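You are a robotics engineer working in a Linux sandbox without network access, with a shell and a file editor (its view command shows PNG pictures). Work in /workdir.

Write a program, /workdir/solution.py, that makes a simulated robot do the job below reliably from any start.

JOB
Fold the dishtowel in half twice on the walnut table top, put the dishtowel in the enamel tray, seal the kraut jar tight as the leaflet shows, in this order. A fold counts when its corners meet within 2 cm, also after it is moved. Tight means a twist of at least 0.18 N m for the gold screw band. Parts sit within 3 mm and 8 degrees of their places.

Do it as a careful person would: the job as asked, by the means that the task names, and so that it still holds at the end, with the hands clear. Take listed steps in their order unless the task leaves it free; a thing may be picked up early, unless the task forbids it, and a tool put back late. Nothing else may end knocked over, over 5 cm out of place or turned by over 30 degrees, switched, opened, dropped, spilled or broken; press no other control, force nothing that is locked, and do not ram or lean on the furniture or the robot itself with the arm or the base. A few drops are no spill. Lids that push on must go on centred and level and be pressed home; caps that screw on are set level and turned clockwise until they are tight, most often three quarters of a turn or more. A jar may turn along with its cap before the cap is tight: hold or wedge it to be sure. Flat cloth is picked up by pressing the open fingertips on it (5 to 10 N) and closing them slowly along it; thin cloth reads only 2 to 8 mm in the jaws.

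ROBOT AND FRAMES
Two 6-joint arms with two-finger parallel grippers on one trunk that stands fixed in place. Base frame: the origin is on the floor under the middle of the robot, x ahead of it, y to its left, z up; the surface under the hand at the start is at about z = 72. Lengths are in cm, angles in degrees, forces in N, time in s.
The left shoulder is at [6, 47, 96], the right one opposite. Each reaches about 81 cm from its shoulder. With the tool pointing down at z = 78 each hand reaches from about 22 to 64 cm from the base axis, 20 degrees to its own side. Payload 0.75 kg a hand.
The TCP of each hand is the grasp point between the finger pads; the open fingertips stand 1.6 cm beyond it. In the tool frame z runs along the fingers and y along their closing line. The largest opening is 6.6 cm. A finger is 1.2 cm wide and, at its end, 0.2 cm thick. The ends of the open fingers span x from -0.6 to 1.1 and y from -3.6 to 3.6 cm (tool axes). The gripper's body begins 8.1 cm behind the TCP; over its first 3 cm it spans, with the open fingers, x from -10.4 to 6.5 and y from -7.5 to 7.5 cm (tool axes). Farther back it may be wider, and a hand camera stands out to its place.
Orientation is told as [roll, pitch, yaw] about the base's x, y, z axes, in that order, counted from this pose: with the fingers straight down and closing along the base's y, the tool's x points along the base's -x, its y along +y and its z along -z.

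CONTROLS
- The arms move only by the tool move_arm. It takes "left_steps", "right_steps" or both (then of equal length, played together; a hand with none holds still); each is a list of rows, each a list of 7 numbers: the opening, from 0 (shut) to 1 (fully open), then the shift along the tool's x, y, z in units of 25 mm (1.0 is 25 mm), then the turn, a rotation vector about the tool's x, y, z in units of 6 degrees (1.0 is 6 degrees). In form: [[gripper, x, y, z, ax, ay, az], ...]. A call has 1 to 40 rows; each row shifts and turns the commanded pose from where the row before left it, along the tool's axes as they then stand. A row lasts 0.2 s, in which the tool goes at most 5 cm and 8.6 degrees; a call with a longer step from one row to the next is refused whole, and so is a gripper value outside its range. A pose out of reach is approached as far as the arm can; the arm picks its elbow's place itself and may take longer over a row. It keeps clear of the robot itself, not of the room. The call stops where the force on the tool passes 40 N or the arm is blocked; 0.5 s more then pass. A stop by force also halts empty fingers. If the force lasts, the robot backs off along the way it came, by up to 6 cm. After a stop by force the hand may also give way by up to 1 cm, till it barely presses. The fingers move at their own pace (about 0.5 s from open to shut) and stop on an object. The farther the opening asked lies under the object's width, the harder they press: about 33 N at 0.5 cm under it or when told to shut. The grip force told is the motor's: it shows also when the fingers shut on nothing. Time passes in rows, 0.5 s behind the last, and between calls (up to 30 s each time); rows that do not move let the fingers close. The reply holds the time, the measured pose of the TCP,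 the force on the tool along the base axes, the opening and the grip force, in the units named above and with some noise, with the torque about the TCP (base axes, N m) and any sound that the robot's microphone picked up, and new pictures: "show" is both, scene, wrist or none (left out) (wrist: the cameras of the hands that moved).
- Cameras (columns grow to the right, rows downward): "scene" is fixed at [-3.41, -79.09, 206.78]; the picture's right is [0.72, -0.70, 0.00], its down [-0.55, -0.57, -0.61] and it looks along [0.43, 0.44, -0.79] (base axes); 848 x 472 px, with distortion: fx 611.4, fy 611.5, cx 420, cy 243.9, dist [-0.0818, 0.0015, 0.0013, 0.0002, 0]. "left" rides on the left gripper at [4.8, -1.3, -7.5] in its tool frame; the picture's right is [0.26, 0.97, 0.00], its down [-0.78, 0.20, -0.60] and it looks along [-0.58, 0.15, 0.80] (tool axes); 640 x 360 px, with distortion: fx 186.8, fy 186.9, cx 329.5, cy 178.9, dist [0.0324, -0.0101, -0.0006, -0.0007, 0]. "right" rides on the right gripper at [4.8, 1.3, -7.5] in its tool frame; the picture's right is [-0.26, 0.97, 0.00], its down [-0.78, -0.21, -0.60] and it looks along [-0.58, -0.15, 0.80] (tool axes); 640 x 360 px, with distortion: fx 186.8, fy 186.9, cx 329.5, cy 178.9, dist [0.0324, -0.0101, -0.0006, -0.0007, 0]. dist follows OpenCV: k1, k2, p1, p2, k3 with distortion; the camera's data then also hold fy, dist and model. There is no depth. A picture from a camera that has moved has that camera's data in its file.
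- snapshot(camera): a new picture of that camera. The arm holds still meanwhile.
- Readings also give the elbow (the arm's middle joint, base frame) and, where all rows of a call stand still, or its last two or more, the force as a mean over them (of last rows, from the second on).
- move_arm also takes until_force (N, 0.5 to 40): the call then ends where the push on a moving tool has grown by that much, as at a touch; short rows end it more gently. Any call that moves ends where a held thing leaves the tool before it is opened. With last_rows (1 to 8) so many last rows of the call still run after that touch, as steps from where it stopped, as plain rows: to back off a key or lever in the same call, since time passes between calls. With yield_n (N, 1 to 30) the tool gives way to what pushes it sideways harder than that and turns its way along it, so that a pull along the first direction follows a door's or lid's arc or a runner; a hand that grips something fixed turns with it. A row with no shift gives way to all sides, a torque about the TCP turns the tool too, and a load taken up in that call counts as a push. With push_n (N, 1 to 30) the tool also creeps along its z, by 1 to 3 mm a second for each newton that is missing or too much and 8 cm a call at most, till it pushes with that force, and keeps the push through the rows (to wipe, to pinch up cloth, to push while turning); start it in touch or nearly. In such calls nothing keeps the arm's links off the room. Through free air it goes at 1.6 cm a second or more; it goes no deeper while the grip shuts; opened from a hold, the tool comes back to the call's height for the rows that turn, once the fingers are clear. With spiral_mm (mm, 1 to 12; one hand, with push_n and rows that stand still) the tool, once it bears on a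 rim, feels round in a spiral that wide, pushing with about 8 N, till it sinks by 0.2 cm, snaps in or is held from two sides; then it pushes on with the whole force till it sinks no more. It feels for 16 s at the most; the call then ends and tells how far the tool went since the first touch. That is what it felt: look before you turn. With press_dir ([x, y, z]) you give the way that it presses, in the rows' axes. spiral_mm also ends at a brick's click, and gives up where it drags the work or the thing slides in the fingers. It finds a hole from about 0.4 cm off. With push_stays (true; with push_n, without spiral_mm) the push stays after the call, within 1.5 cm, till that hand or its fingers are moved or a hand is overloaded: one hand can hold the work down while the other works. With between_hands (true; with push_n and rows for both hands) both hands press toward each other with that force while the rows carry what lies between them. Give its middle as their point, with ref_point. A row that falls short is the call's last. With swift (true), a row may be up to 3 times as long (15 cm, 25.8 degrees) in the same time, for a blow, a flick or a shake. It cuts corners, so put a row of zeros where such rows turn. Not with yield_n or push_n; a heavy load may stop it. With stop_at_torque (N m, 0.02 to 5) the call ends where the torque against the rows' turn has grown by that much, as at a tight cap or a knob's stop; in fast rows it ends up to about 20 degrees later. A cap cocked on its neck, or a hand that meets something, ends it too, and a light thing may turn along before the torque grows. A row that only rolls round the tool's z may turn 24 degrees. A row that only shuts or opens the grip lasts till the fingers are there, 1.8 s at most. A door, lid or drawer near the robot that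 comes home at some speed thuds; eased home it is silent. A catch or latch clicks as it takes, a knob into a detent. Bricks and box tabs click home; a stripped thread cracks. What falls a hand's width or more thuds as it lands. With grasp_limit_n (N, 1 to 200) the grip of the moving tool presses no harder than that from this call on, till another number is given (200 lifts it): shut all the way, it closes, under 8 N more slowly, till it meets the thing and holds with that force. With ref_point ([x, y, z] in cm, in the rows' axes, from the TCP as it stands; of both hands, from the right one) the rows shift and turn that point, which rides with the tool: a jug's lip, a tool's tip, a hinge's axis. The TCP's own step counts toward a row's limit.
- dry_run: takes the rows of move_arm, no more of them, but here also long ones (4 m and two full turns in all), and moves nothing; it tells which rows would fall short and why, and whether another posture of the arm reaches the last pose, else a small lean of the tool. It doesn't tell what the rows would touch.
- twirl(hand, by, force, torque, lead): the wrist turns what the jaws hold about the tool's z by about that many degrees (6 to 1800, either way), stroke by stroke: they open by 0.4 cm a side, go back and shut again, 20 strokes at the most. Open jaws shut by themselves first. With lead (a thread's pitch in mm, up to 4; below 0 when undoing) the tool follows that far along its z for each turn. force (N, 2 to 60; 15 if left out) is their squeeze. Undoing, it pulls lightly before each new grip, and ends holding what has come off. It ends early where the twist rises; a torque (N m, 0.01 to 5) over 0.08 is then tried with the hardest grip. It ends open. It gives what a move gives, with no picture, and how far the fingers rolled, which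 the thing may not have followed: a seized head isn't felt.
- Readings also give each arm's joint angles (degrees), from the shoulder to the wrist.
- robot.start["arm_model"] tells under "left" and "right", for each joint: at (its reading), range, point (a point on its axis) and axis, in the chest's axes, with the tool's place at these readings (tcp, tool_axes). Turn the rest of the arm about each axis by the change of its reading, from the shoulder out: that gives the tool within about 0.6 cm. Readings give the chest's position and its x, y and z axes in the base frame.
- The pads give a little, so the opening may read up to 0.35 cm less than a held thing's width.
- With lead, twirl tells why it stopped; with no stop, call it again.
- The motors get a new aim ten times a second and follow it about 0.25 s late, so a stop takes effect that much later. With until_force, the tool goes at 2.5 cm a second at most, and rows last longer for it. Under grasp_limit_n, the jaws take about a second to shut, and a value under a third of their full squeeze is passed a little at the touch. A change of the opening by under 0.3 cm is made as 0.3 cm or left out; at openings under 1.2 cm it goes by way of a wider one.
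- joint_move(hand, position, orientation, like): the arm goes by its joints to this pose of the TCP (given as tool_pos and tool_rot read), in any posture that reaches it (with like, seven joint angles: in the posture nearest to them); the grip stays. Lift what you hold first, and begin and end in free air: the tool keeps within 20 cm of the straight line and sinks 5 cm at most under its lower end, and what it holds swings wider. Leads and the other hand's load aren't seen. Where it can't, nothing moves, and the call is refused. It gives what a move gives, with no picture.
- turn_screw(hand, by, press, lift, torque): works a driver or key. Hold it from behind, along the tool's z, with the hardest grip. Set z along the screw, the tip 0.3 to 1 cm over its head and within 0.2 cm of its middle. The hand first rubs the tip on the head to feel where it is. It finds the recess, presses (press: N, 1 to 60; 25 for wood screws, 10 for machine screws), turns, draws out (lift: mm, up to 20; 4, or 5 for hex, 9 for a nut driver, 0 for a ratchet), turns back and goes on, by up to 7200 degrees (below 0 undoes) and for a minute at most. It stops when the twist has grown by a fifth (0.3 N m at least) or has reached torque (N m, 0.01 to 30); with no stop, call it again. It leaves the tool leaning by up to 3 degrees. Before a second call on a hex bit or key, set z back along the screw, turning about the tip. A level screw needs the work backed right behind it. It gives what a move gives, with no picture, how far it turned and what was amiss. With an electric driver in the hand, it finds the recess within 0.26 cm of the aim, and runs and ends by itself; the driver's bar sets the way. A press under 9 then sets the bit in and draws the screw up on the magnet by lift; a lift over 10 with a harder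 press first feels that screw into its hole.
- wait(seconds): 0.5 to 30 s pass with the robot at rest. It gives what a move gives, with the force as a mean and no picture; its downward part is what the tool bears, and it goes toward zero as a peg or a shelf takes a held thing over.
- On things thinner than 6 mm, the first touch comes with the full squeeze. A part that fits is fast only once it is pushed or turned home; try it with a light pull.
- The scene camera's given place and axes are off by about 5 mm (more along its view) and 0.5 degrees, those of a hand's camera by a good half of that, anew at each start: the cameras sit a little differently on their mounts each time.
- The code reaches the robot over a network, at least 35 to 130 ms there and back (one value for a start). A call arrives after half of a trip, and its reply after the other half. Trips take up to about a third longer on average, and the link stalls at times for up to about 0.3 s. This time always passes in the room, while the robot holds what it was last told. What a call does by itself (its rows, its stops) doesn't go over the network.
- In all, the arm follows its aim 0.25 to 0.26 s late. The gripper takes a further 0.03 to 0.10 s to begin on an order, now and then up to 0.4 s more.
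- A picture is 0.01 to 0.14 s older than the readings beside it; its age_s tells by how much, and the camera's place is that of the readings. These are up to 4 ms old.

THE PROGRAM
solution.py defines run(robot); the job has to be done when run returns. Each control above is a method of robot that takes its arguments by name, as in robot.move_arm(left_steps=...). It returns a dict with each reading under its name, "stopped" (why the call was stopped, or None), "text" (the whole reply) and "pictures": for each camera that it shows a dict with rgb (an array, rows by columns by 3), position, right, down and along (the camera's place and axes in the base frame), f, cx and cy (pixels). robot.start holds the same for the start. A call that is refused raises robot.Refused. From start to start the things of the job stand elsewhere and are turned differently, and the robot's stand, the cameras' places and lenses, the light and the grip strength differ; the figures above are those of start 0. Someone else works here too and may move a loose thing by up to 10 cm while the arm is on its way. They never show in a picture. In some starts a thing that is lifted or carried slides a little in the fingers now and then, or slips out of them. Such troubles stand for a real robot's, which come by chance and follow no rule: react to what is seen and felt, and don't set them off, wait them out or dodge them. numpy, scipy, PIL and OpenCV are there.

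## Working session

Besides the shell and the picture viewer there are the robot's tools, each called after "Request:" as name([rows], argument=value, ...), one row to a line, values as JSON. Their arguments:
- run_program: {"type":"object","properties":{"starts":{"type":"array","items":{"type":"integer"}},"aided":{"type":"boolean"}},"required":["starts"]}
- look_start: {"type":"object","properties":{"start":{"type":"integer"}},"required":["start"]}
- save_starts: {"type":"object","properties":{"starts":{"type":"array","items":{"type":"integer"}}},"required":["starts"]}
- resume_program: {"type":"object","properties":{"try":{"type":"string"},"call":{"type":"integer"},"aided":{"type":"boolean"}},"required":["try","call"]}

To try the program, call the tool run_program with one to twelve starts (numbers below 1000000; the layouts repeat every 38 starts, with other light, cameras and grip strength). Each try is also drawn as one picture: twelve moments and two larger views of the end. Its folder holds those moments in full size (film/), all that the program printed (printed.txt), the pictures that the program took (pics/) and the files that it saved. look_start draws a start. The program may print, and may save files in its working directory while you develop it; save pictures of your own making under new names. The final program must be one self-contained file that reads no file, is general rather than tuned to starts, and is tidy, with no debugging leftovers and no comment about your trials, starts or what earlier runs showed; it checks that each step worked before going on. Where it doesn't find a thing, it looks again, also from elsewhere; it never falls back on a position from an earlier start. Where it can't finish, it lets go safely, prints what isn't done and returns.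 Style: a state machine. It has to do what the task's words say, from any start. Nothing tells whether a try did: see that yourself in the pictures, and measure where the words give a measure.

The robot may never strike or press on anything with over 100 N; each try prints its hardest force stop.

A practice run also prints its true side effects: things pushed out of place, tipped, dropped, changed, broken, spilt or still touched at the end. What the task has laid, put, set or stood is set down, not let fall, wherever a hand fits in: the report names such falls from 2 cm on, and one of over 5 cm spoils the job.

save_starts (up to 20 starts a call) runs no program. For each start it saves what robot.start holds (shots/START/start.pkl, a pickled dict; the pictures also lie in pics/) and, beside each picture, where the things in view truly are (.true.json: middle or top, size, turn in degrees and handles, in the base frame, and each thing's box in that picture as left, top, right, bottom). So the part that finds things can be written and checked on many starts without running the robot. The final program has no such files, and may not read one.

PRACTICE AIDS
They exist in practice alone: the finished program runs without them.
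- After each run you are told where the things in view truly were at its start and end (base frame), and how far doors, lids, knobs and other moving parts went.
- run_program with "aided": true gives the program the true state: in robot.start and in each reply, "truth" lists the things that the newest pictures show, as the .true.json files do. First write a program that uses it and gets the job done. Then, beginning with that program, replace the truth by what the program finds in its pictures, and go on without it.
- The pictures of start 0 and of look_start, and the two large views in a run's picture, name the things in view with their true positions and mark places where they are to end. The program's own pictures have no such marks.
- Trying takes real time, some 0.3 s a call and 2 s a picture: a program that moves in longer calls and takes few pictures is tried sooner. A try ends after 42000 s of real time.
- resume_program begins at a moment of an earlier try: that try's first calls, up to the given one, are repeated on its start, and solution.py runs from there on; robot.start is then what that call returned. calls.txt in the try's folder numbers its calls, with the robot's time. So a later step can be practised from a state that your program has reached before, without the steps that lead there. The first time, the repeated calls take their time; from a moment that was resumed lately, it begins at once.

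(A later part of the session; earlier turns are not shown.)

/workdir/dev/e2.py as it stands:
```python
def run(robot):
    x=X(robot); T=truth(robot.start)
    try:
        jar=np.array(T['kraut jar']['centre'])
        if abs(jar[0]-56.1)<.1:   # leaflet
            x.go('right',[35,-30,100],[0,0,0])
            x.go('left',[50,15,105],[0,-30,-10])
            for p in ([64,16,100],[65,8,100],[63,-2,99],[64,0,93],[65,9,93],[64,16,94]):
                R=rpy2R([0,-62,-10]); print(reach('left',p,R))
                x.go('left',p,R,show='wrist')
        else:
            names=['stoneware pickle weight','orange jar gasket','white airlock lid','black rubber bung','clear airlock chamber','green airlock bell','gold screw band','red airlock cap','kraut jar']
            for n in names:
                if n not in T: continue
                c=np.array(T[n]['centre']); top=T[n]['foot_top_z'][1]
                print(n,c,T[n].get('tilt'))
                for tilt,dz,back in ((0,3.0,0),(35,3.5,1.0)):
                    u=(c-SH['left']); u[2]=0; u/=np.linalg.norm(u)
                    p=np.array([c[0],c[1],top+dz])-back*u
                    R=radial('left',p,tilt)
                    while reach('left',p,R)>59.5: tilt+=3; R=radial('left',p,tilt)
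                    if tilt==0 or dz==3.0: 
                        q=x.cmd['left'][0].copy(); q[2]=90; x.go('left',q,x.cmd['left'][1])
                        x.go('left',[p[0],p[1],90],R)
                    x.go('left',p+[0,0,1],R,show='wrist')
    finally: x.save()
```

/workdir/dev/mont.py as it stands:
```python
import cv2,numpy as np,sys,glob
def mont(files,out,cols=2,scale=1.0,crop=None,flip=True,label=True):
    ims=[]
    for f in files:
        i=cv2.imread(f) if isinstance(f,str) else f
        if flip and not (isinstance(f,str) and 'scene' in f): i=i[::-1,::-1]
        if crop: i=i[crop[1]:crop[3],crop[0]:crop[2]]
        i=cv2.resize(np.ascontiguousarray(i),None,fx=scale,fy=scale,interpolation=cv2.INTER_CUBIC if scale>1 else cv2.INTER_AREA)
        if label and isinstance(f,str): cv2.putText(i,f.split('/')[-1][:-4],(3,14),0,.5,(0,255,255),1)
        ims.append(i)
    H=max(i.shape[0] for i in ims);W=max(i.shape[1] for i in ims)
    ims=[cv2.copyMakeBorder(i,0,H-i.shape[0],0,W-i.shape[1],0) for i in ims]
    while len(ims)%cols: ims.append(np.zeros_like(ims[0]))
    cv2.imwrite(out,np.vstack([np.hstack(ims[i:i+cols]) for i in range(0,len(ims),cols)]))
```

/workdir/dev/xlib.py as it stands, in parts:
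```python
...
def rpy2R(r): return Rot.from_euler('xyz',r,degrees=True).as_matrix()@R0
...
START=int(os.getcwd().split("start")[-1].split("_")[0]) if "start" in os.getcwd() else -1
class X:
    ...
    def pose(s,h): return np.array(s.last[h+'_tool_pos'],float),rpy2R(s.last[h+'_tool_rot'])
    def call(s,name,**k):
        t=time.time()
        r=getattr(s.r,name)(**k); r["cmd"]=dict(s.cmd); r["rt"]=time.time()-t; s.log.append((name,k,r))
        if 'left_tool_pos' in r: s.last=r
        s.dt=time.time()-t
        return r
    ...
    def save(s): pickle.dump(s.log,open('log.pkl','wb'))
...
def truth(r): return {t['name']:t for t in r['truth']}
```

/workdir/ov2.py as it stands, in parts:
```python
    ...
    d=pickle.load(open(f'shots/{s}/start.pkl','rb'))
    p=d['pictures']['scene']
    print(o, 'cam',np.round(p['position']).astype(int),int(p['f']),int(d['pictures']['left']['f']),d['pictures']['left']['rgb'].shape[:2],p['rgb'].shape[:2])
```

View /workdir/v/a.png

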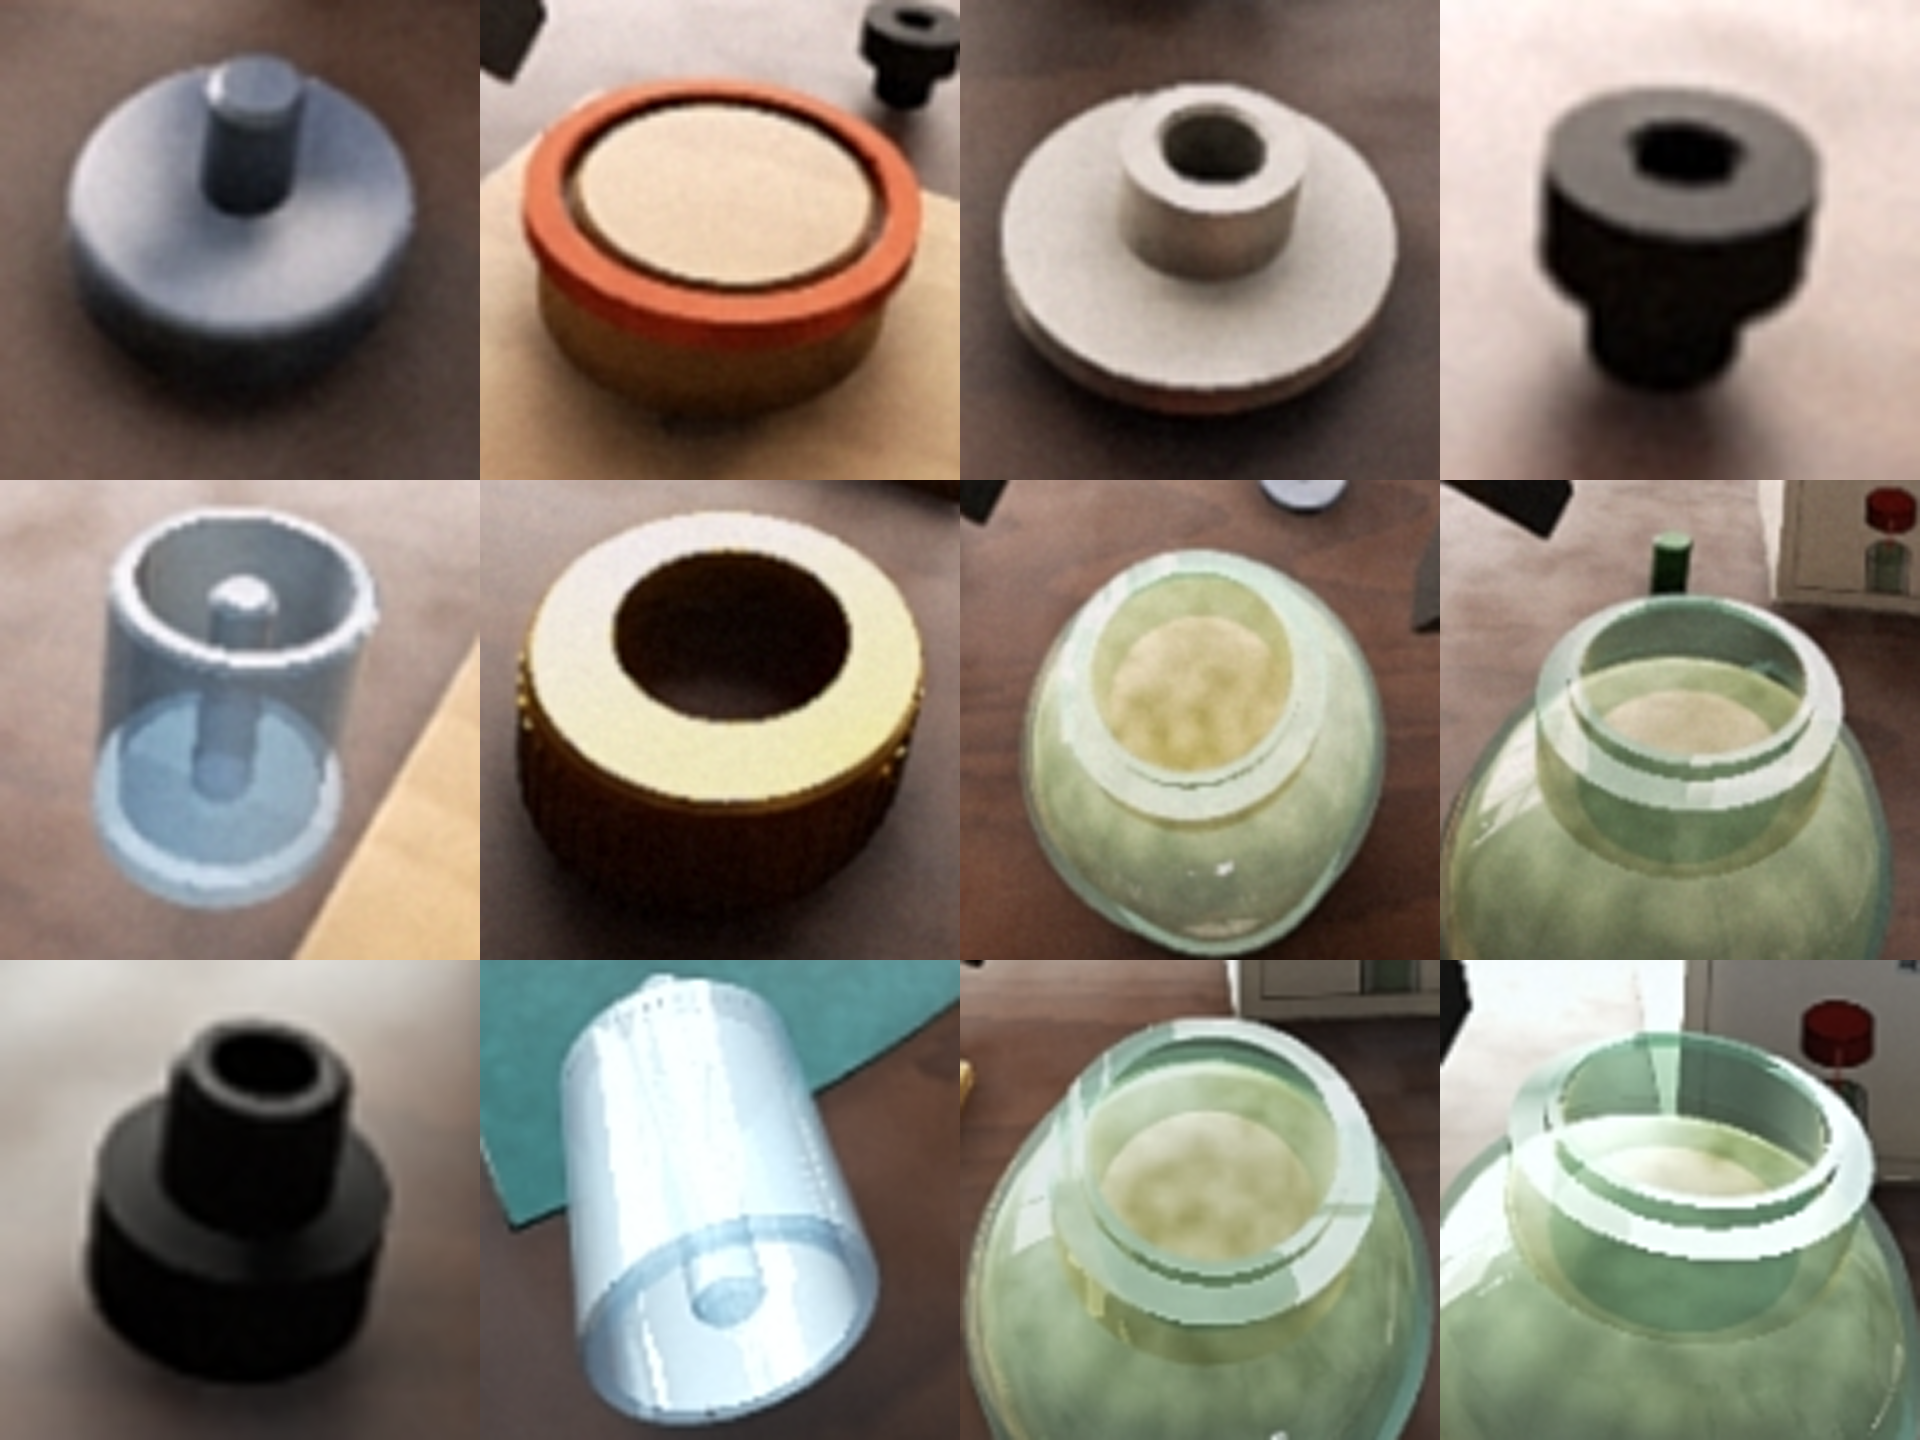

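```bash
cd /workdir/dev; cat > vis0.py <<'E'
import numpy as np, cv2
from scipy.spatial.transform import Rotation as Rot
Z=np.array([0,0,1.])
def unit(v): return v/np.linalg.norm(v,axis=-1,keepdims=True)
def rotv(v): return Rot.from_rotvec(v).as_matrix()
class View:
    def __init__(s,pic):
        s.rgb=pic['rgb']; s.img=s.rgb.astype(np.float32)
        s.eye=np.array(pic['position'],float)
        s.axes=Rot.from_matrix(np.array([pic['right'],pic['down'],pic['along']]).T).as_matrix()
        s.K=np.array([[pic['f'],0,pic['cx']],[0,pic.get('fy',pic['f']),pic['cy']],[0,0,1.]]); s.dist=np.array(pic.get('dist',np.zeros(5)),float)
    def project(s,X):
        c=(X-s.eye)@s.axes; d=np.maximum(c[...,2],1e-3); x=c[...,0]/d;y=c[...,1]/d
        k1,k2,p1,p2,k3=s.dist; r=np.minimum(x*x+y*y,4.5); g=1+r*(k1+r*(k2+r*k3))
        return np.stack([s.K[0,0]*(x*g+2*p1*x*y+p2*(r+2*x*x))+s.K[0,2],s.K[1,1]*(y*g+p1*(r+2*y*y)+2*p2*x*y)+s.K[1,2]],-1)
    def rays(s,uv):
        uv=np.asarray(uv,float)
        n=cv2.undistortPointsIter(uv.reshape(-1,1,2),s.K,s.dist,None,None,(3,20,1e-6)).reshape(uv.shape)
        return np.concatenate([n,np.ones(uv.shape[:-1]+(1,))],-1)@s.axes.T
    def on_plane(s,uv,z):
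        d=s.rays(uv); return s.eye+d*((z-s.eye[2])/d[...,2:])
    def sample(s,uv):
        uv=uv.astype(np.float32); sh=uv.shape[:-1]; uv=uv.reshape(sh[0],-1,2)
        return cv2.remap(s.img,uv[...,0],uv[...,1],cv2.INTER_LINEAR,borderMode=cv2.BORDER_REPLICATE).reshape(sh+(3,))
def basis(a):
    u=unit(np.cross(a,[1.,0,0] if abs(a[0])<.8 else [0,1.,0])); return u,np.cross(a,u)
def hidden(X,eye,rings,o,a,eps=.03):
    d=eye-X; d=unit(d); P=X+d*eps*3-o
    h=P@a; dh=d@a; dh=np.where(abs(dh)<1e-6,1e-6,dh); Pr=P-h[:,None]*a; dr=d-dh[:,None]*a
    tm=-(Pr*dr).sum(1)/np.maximum((dr*dr).sum(1),1e-9)
    out=np.zeros(len(X),bool)
    rad=lambda t:np.linalg.norm(Pr+t[:,None]*dr,axis=1)
    for ri,ro,z0,z1 in rings:
        ta=(z0+eps-h)/dh;tb=(z1-eps-h)/dh; t0=np.maximum(np.minimum(ta,tb),0);t1=np.maximum(ta,tb)
        out|=(t1>t0)&(rad(np.clip(tm,t0,t1))<ro-eps)&(np.maximum(rad(t0),rad(t1))>ri+eps)
    return out
def edge_search(v,X,T,reach,thr=6.):
    uv=v.project(X); t=unit(v.project(X+.01*T)-uv); n=np.stack([-t[:,1],t[:,0]],1)
    s=np.arange(-reach-1,reach+1.01,.5)
    P=uv[:,None,None]+s[None,:,None,None]*n[:,None,None]+np.array([-1.2,0,1.2])[None,None,:,None]*t[:,None,None]
    c=v.sample(P).mean(2); g=np.linalg.norm(c[:,2:]-c[:,:-2],axis=2); s=s[1:-1]
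    pk=(g[:,1:-1]>=g[:,2:])&(g[:,1:-1]>g[:,:-2])
    sc=pk*np.sqrt(g[:,1:-1])*np.exp(-.5*(s[1:-1]/reach)**2); i=sc.argmax(1)+1; k=np.arange(len(X))
    a,b,c2=g[k,i-1],g[k,i],g[k,i+1]
    off=s[i]+.25*(a-c2)/np.minimum(a-2*b+c2,-1e-6)
    H,W=v.img.shape[:2]
    ok=(sc.max(1)>0)&(b>thr)&(uv[:,0]>3)&(uv[:,0]<W-4)&(uv[:,1]>3)&(uv[:,1]<H-4)
    return uv+np.clip(off,-reach,reach)[:,None]*n,n,ok*np.minimum(b/30,1)
E
cat > geo.py <<'E'
# calibrate profiles on close-ups
import pickle,sys,glob
from vis0 import *
from scipy.optimize import least_squares
from mont import mont
NAMES=dict(weight='stoneware pickle weight',gasket='orange jar gasket',lid='white airlock lid',bung='black rubber bung',chamber='clear airlock chamber',bell='green airlock bell',band='gold screw band',cap='red airlock cap',jar='kraut jar')
# rings as functions of parameters
MOD=dict(
 weight=(dict(z1=.8,rk=.5),lambda p:[(0,1.78,0,p['z1']),(0,p['rk'],p['z1'],1.98)]),
 gasket=(dict(ri=2.1),lambda p:[(p['ri'],2.55,0,.4)]),
 lid=(dict(z0=.5,z1=.9,rb=1.15,rh=.67,rp=1.8),lambda p:[(p['rh'],p['rp'],0,p['z0']),(p['rh'],2.55,p['z0'],p['z1']),(p['rh'],p['rb'],p['z1'],2.0)]),
 bung=(dict(rs=.62,z1=1.0,rh=.4),lambda p:[(p['rh'],p['rs'],0,p['z1']),(p['rh'],1.1,p['z1'],1.9)]),
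 chamber=(dict(rs=.35,z1=1.3,z2=1.6,ri=1.35,rt=.4,zt=4.4),lambda p:[(0,p['rs'],0,p['z1']),(0,1.6,p['z1'],p['z2']),(p['ri'],1.6,p['z2'],5.1),(0,p['rt'],p['z2'],p['zt'])]),
 bell=(dict(r=.95),lambda p:[(0,p['r'],0,3.05)]),
 band=(dict(ri=1.7,r=2.85),lambda p:[(2.6,p['r'],0,1.7),(p['ri'],p['r'],1.7,1.9)]),
 cap=(dict(r=1.9),lambda p:[(0,p['r'],0,1.58)]),
 jar=(dict(zs=11.2,rl=2.05,ri=1.9,zn=9.8,zb=8.0),lambda p:[(0,4.1,0.3,p['zb']),(p['ri'],2.55,p['zn'],p['zs']),(p['ri'],p['rl'],p['zs'],11.5)]),
)
def samples(rings,o,a,eye,clear=False):
    S=[];th=np.linspace(0,2*np.pi,60,endpoint=False)
    for k,(ri,ro,z0,z1) in enumerate(rings):
        for j,r in((0,ri),(1,ro)):
            if r==0: continue
            for m,z in((2,z0),(3,z1)):
                if any(i!=k and q[j]==r and z in q[2:] for i,q in enumerate(rings)): continue
                S+=[(k,j,0,m,t) for t in th[::1 if r>1 else 2]]
        n=max(1,int((z1-z0)/.2))
        S+=[(k,1,sg,0,(i+.5)/n) for sg in(1,-1) for i in range(n)]
    return np.array(S)
def points(S,rings,o,a,eye):
    rg=np.array(rings,float); k=S[:,0].astype(int); r=rg[k,S[:,1].astype(int)]; limb=S[:,2]!=0
    z=np.where(limb,rg[k,2]+S[:,4]*(rg[k,3]-rg[k,2]),rg[k,S[:,3].astype(int)])
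    e=eye-o; e=e-(e@a)*a; D=np.linalg.norm(e); u=e/D; w=np.cross(a,u)
    t=np.where(limb,S[:,2]*np.arccos(np.minimum(r/D,1)),S[:,4])
    X=o+z[:,None]*a+r[:,None]*(np.cos(t)[:,None]*u+np.sin(t)[:,None]*w)
    T=np.where(limb[:,None],a,-np.sin(t)[:,None]*u+np.cos(t)[:,None]*w)
    return X,T,~(limb&(r>=D))
def align(v,rings,o,a,clear,span=1.6):
    S=samples(rings,o,a,v.eye); X,T,ok=points(S,rings,o,a,v.eye); ok&=~hidden(X,v.eye,rings,o,a); X=X[ok];T=T[ok]
    g=cv2.GaussianBlur(v.img,(0,0),1.); gx=cv2.Sobel(g,-1,1,0)/8;gy=cv2.Sobel(g,-1,0,1)/8
    best=(-1,)
    ray=unit(o-v.eye); u,w=basis(ray)
    for dd in(-1,-.5,0,.5,1):
        Xs=X+dd*ray; uv=v.project(Xs); t=unit(v.project(Xs+.01*T)-uv); n=np.stack([-t[:,1],t[:,0]],1)
        m=np.arange(-24,25); iu=np.clip(np.round(uv[:,0,None,None]+m[None,None,:]).astype(int),0,639); iv=np.clip(np.round(uv[:,1,None,None]+m[None,:,None]).astype(int),0,359)
        sc=np.minimum(np.linalg.norm(gx[iv,iu]*n[:,0,None,None,None]+gy[iv,iu]*n[:,1,None,None,None],axis=-1),15).mean(0)
        j,i=np.unravel_index(sc.argmax(),sc.shape)
        if sc.max()>best[0]: best=(sc.max(),dd,m[i],m[j])
    c=o+a*rings[-1][3]*.7+best[1]*ray; r=unit(v.rays(v.project(c)+best[2:]))
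    return o+(v.eye+r*np.linalg.norm(c-v.eye)-c)+best[1]*ray
if __name__=='__main__':
    tiles=[]
    order=['weight','gasket','lid','bung','chamber','bell','band','cap','jar']
    D={n:[] for n in order}
    for run in['004_start3','004_start1']:
        L=pickle.load(open(f'../runs/{run}/log.pkl','rb')); T={t['name']:t for t in L[0][2]['truth']}
        pics=[r['pictures']['left'] for n,k,r in L[1:] if r.get('pictures')]
        for i,pic in enumerate(pics):
            n=order[i//2]; t=T[NAMES[n]]; a=Z;o=np.array(t['centre'][:2]+[t['foot_top_z'][0]])
            if t['tilt']==180: a=-Z;o[2]=t['foot_top_z'][1]
            elif t['tilt']: continue
            D[n].append([View(pic),o,a,o.copy(),a.copy()])
    for n in order:
        p0,f=MOD[n]; p=dict(p0); keys=list(p); clear=n in('jar','chamber')
        for d in D[n]: d[1]=align(d[0],f(p),d[1],d[2],clear)
        for reach in(3,2.5,2,1.5,1.5):
            C=[]
            for v,o,a,_,_ in D[n]:
                rg=f(p);S=samples(rg,o,a,v.eye);X,T,ok=points(S,rg,o,a,v.eye)
                if n!='chamber': ok&=~hidden(X,v.eye,rg,o,a)
                e,nn,w=edge_search(v,X,T,reach); C.append((S,e,nn,w*ok))
            def res(x):
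                q=dict(zip(keys,x)); out=[(x[:len(keys)]-[p0[k] for k in keys])*1.]
                for i,((v,o,a,o0,a0),(S,e,nn,w)) in enumerate(zip(D[n],C)):
                    y=x[len(keys)+5*i:][:5]; a2=unit(a+[y[3],y[4],0]); X=points(S,f(q),o+y[:3],a2,v.eye)[0]
                    out+=[((v.project(X)-e)*nn).sum(1)*w,(a2-a0)*10]
                return np.concatenate(out)
            r=least_squares(res,np.r_[[p[k] for k in keys],np.zeros(5*len(D[n]))],loss='cauchy',f_scale=.4)
            p=dict(zip(keys,r.x))
            for i,d in enumerate(D[n]):
                y=r.x[len(keys)+5*i:][:5]; d[1]=d[1]+y[:3]; d[2]=unit(d[2]+[y[3],y[4],0])
        print(n,{k:round(float(x),3) for k,x in p.items()})
        for (v,o,a,o0,a0),(S,e,nn,w) in zip(D[n],C):
            print('    ',np.round(o-o0,2),np.round(np.degrees(a-a0)[:2],1))
            X=points(S,f(p),o,a,v.eye)[0]; uv=v.project(X[w>0]); c=(uv.min(0)+uv.max(0))/2; s=(uv.max(0)-uv.min(0)).max()*1.2; k=300/s
            M=np.array([[-k,0,150+k*c[0]],[0,-k,150+k*c[1]]]); im=cv2.warpAffine(v.rgb[...,::-1].copy(),M,(300,300),flags=cv2.INTER_CUBIC)
            for q in uv@M[:,:2].T+M[:,2]: cv2.circle(im,tuple(np.round(q).astype(int)),1,(255,0,255),-1)
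            tiles.append(im)
    mont(tiles,'../v/a.png',6,1,flip=False)
E
python3 geo.py
```

```text
weight {'z1': 0.74, 'rk': 0.475}
     [ 0.66  0.03 -0.83] [-2.  -0.2]
     [0.95 0.7  0.05] [0.9 1.4]
     [-0.06 -0.26  0.03] [1.2 2. ]
     [-0.11  0.12  0.35] [-0.4  0.1]
gasket {'ri': 2.128}
     [ 0.53  0.24 -0.71] [-0.4  2.6]
     [0.55 0.9  0.08] [-1.7  0.1]
     [-0.18 -0.    0.35] [-1.9 -0. ]
     [-0.31  0.04  0.44] [-2.  -0.3]
lid {'z0': 0.91, 'z1': 0.906, 'rb': 1.19, 'rh': 0.672, 'rp': 1.721}
     [ 0.32  0.11 -0.59] [-0.   1.4]
     [0.84 0.86 0.2 ] [-1.9 -0.3]
     [-0.24 -0.12  0.23] [-1.5  0.8]
     [-0.35  0.26  0.48] [-2.3 -0.4]
bung {'rs': 0.636, 'z1': 1.02, 'rh': 0.418}
     [ 0.59  0.21 -0.47] [-0.6  1.5]
     [0.78 0.93 0.01] [-2.2 -0. ]
     [-0.14 -0.12  0.22] [-0.2 -1. ]
     [-0.38  0.21  0.45] [0.7 0.6]
chamber {'rs': 0.387, 'z1': 1.621, 'z2': 1.609, 'ri': 1.339, 'rt': 0.413, 'zt': 4.335}
     [ 0.64  0.16 -0.74] [-3.1  0.6]
     [ 0.57  0.99 -0.09] [-0.1 -0.2]
bell {'r': 0.958}
     [ 1.15  0.25 -0.93] [5.  2.6]
     [ 0.92  0.59 -0.06] [4.4 0.9]
     [ 0.1  -0.09 -0.81] [3.1 2.1]
     [-0.14  0.25  0.17] [ 3.7 -0. ]
band {'ri': 1.628, 'r': 2.599}
     [-0.03  0.14  0.48] [-1.7  1. ]
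     [-0.33  1.07  0.84] [-0.9 -1.3]
     [-0.37 -0.01  1.19] [-5.7  1.3]
     [-0.87  0.58  0.99] [-1.6 -0.2]
cap {'r': 1.84}
     [ 0.32  0.29 -0.35] [ 2.  -0.5]
     [0.81 1.01 0.4 ] [0.5 0. ]
     [-0.07 -0.11  0.25] [-4.6  1.4]
     [-0.43  0.33  0.66] [0.2 1. ]
jar {'zs': 11.208, 'rl': 2.075, 'ri': 1.886, 'zn': 9.927, 'zb': 8.026}
     [-0.36 -0.01 -0.56] [0.3 2.2]
     [0.1  1.03 0.02] [-1.  0.]
     [ 0.14 -0.19  0.32] [-1.4  0.3]
     [0.01 0.06 0.43] [-1.8 -0.1]
```

View /workdir/v/a.png

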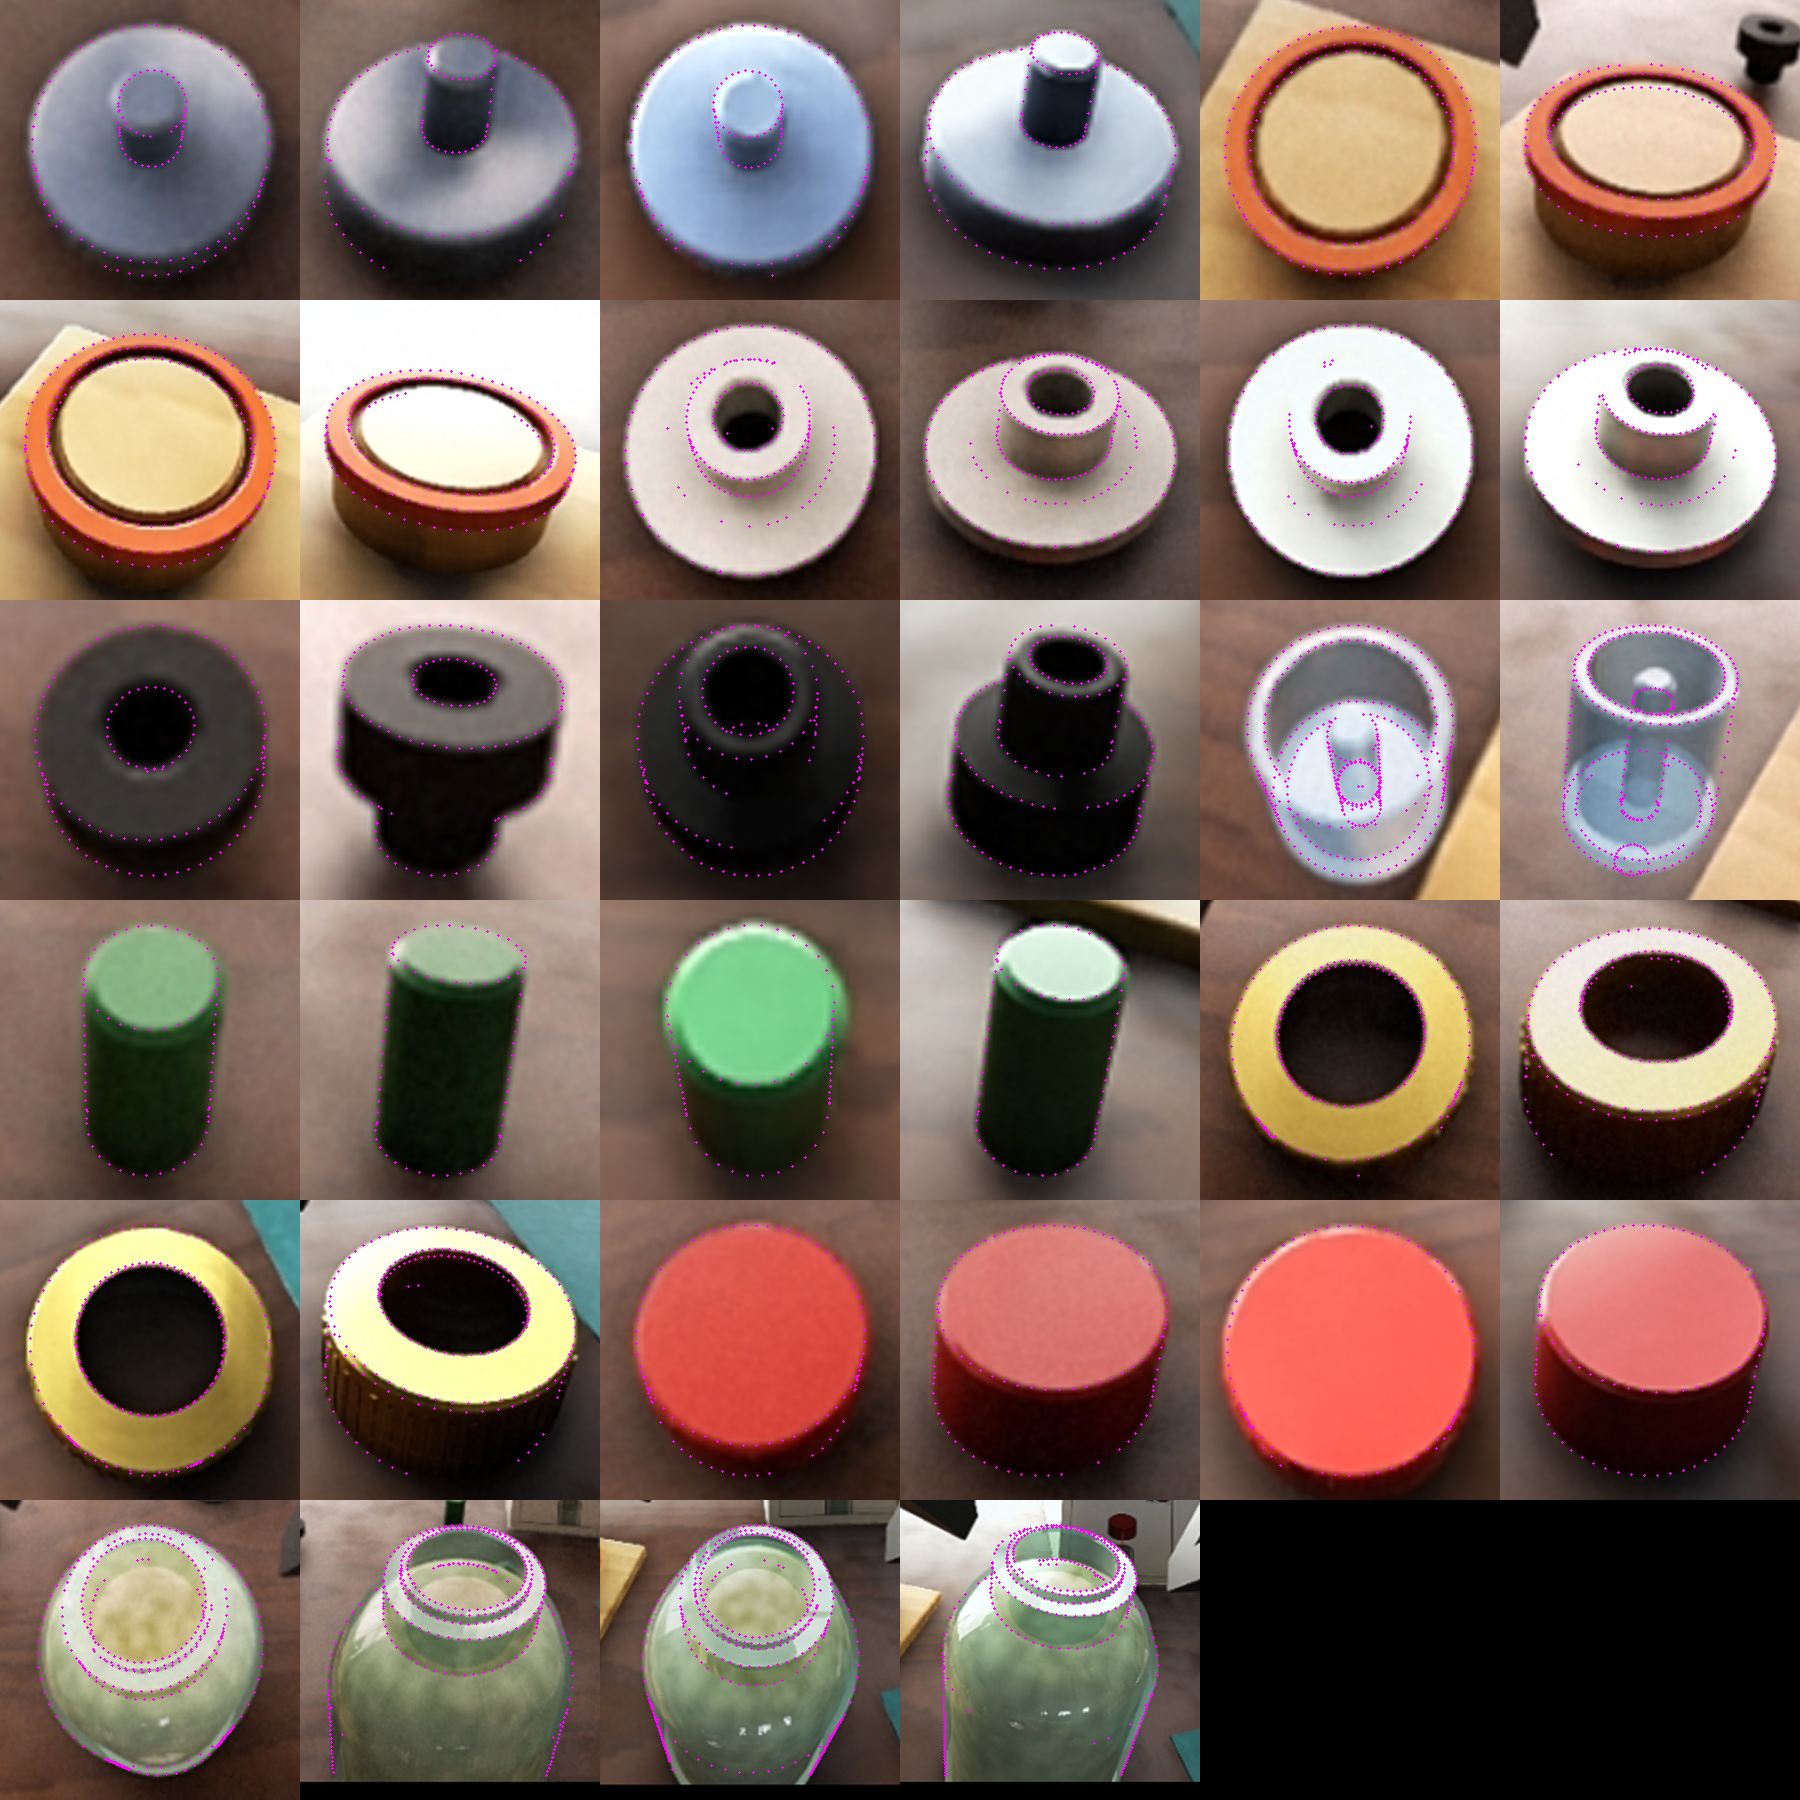

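```bash
cd /workdir
cat >> dev/xlib.py <<'E'
def both(x,L=None,Rr=None,v=3.,w=8.,hold=0,**k):
    """L,Rr: lists of (p,R,g) waypoints"""
    P={h:q for h,q in(('left',L),('right',Rr)) if q}
    rows={h:[] for h in P}
    for i in range(len(next(iter(P.values())))):
        n=1
        for h,q in P.items():
            p0,Ra=x.cmd[h]; p,R,g=q[i]
            n=max(n,np.ceil(np.linalg.norm(p-p0)/v),np.ceil(np.degrees(Rot.from_matrix(Ra.T@R).magnitude())/w))
        for h,q in P.items():
            p,R,g=q[i]; rows[h]+=x.rows(h,np.array(p,float),R,g,n=int(n))
    for h in P: rows[h]+=[[x.grip[h],0,0,0,0,0,0]]*hold
    n=len(next(iter(rows.values()))); show=k.pop('show',None)
    for i in range(0,n,40):
        kk=dict(k)
        if show and i+40>=n: kk['show']=show
        r=x.call('move_arm',**{h+'_steps':rows[h][i:i+40] for h in P},**kk)
    return r
def resync(x,*hs):
    for h in hs: x.cmd[h]=x.pose(h)
LOG=open('log.txt','w') if START>=0 else None
def say(x,tag,r=None):
    r=r or x.last; T=truth(r) if 'truth' in r else {}
    s=f"{tag} t={r['time_s']} "+' '.join(f"{h[0]}:{r[h+'_tool_pos']} Fz{r[h+'_wrist_force'][2]} w{r[h+'_gripper_width']}" for h in('left','right'))+f" stop={r['stopped']}"
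    if 'dishtowel' in T: s+=f"\n      {T['dishtowel'].get('own_corners')} top {T['dishtowel'].get('top_z')}"
    print(s,file=LOG,flush=True)
E
cat > dev/e4.py <<'E'
def run(robot):
    x=X(robot); T=truth(robot.start)
    C=np.array(T['dishtowel']['own_corners']); C=C[np.argsort(C[:,0])]
    near=C[:2][np.argsort(-C[:2,1])]; far=C[2:][np.argsort(-C[2:,1])]
    yaw,op,inx,iny,F={3:(0,.5,1.2,2.5,7),4:(0,1.,1.2,4.,7),5:(90,.5,2.2,1.5,7),14:(90,.5,.8,1.5,7),16:(45,.5,2.,2.,7),20:(0,.5,1.2,1.0,7)}[START]
    try:
        Rl=rpy2R([0,0,-yaw]); Rr=rpy2R([0,0,yaw])
        pl=near[0]+[inx,-iny,0]; pr=near[1]+[inx,iny,0]
        up=lambda p,z:np.array([p[0],p[1],z])
        both(x,[(up(pl,88),Rl,op),(up(pl,75),Rl,op)],[(up(pr,88),Rr,op),(up(pr,75),Rr,op)],v=4,show='wrist'); say(x,'above')
        print(x.call('dry_run',left_steps=[[op,0,0,0,0,0,0]])['text'],file=LOG)
        rows=[[op,0,0,0,0,0,0]]*6
        r=x.call('move_arm',left_steps=rows,right_steps=rows,push_n=F); say(x,'press'); print(r['text'],file=LOG)
        rows=[[g,0,0,0,0,0,0] for g in np.linspace(op,0,9)[1:].tolist()+[0,0]]
        r=x.call('move_arm',left_steps=rows,right_steps=rows,push_n=F,show='wrist'); say(x,'pinch')
        x.grip=dict(left=0,right=0); resync(x,'left','right')
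        both(x,[(up(pl,79),Rl,0)],[(up(pr,79),Rr,0)],v=1.5,show='both'); say(x,'lift')
        tl=far[0]+[-inx-14,-iny,0]; tr=far[1]+[-inx-14,iny,0]
        both(x,[(up(pl,93),Rl,0)],[(up(pr,93),Rr,0)],v=1.5,show='both'); say(x,'high')
        C=np.array(truth(x.last)['dishtowel']['own_corners']); C=C[np.argsort(C[:,2])][:2]; far=C[np.argsort(-C[:,1])]
        tl=far[0]+[-inx,-iny,0]; tr=far[1]+[-inx,iny,0]
        def path(t,R):
            return [(up(t+[dx,0,0],z),R,0) for dx,z in((-17,88),(-12,87),(-6,85),(-2,80),(0,75))]
        both(x,path(tl,Rl)[:1],path(tr,Rr)[:1],v=1.5,show='scene'); say(x,'mid')
        both(x,path(tl,Rl)[1:],path(tr,Rr)[1:],v=1.5,show='both'); say(x,'laid')
        both(x,[(up(tl,75),Rl,.5)],[(up(tr,75),Rr,.5)],hold=3); say(x,'open')
        both(x,[(up(tl,92),Rl,.5)],[(up(tr,92),Rr,.5)],v=2,show='both'); say(x,'end')
    finally: x.save()
E
cat dev/xlib.py dev/e4.py > solution.py
```

```text
(no output)
```

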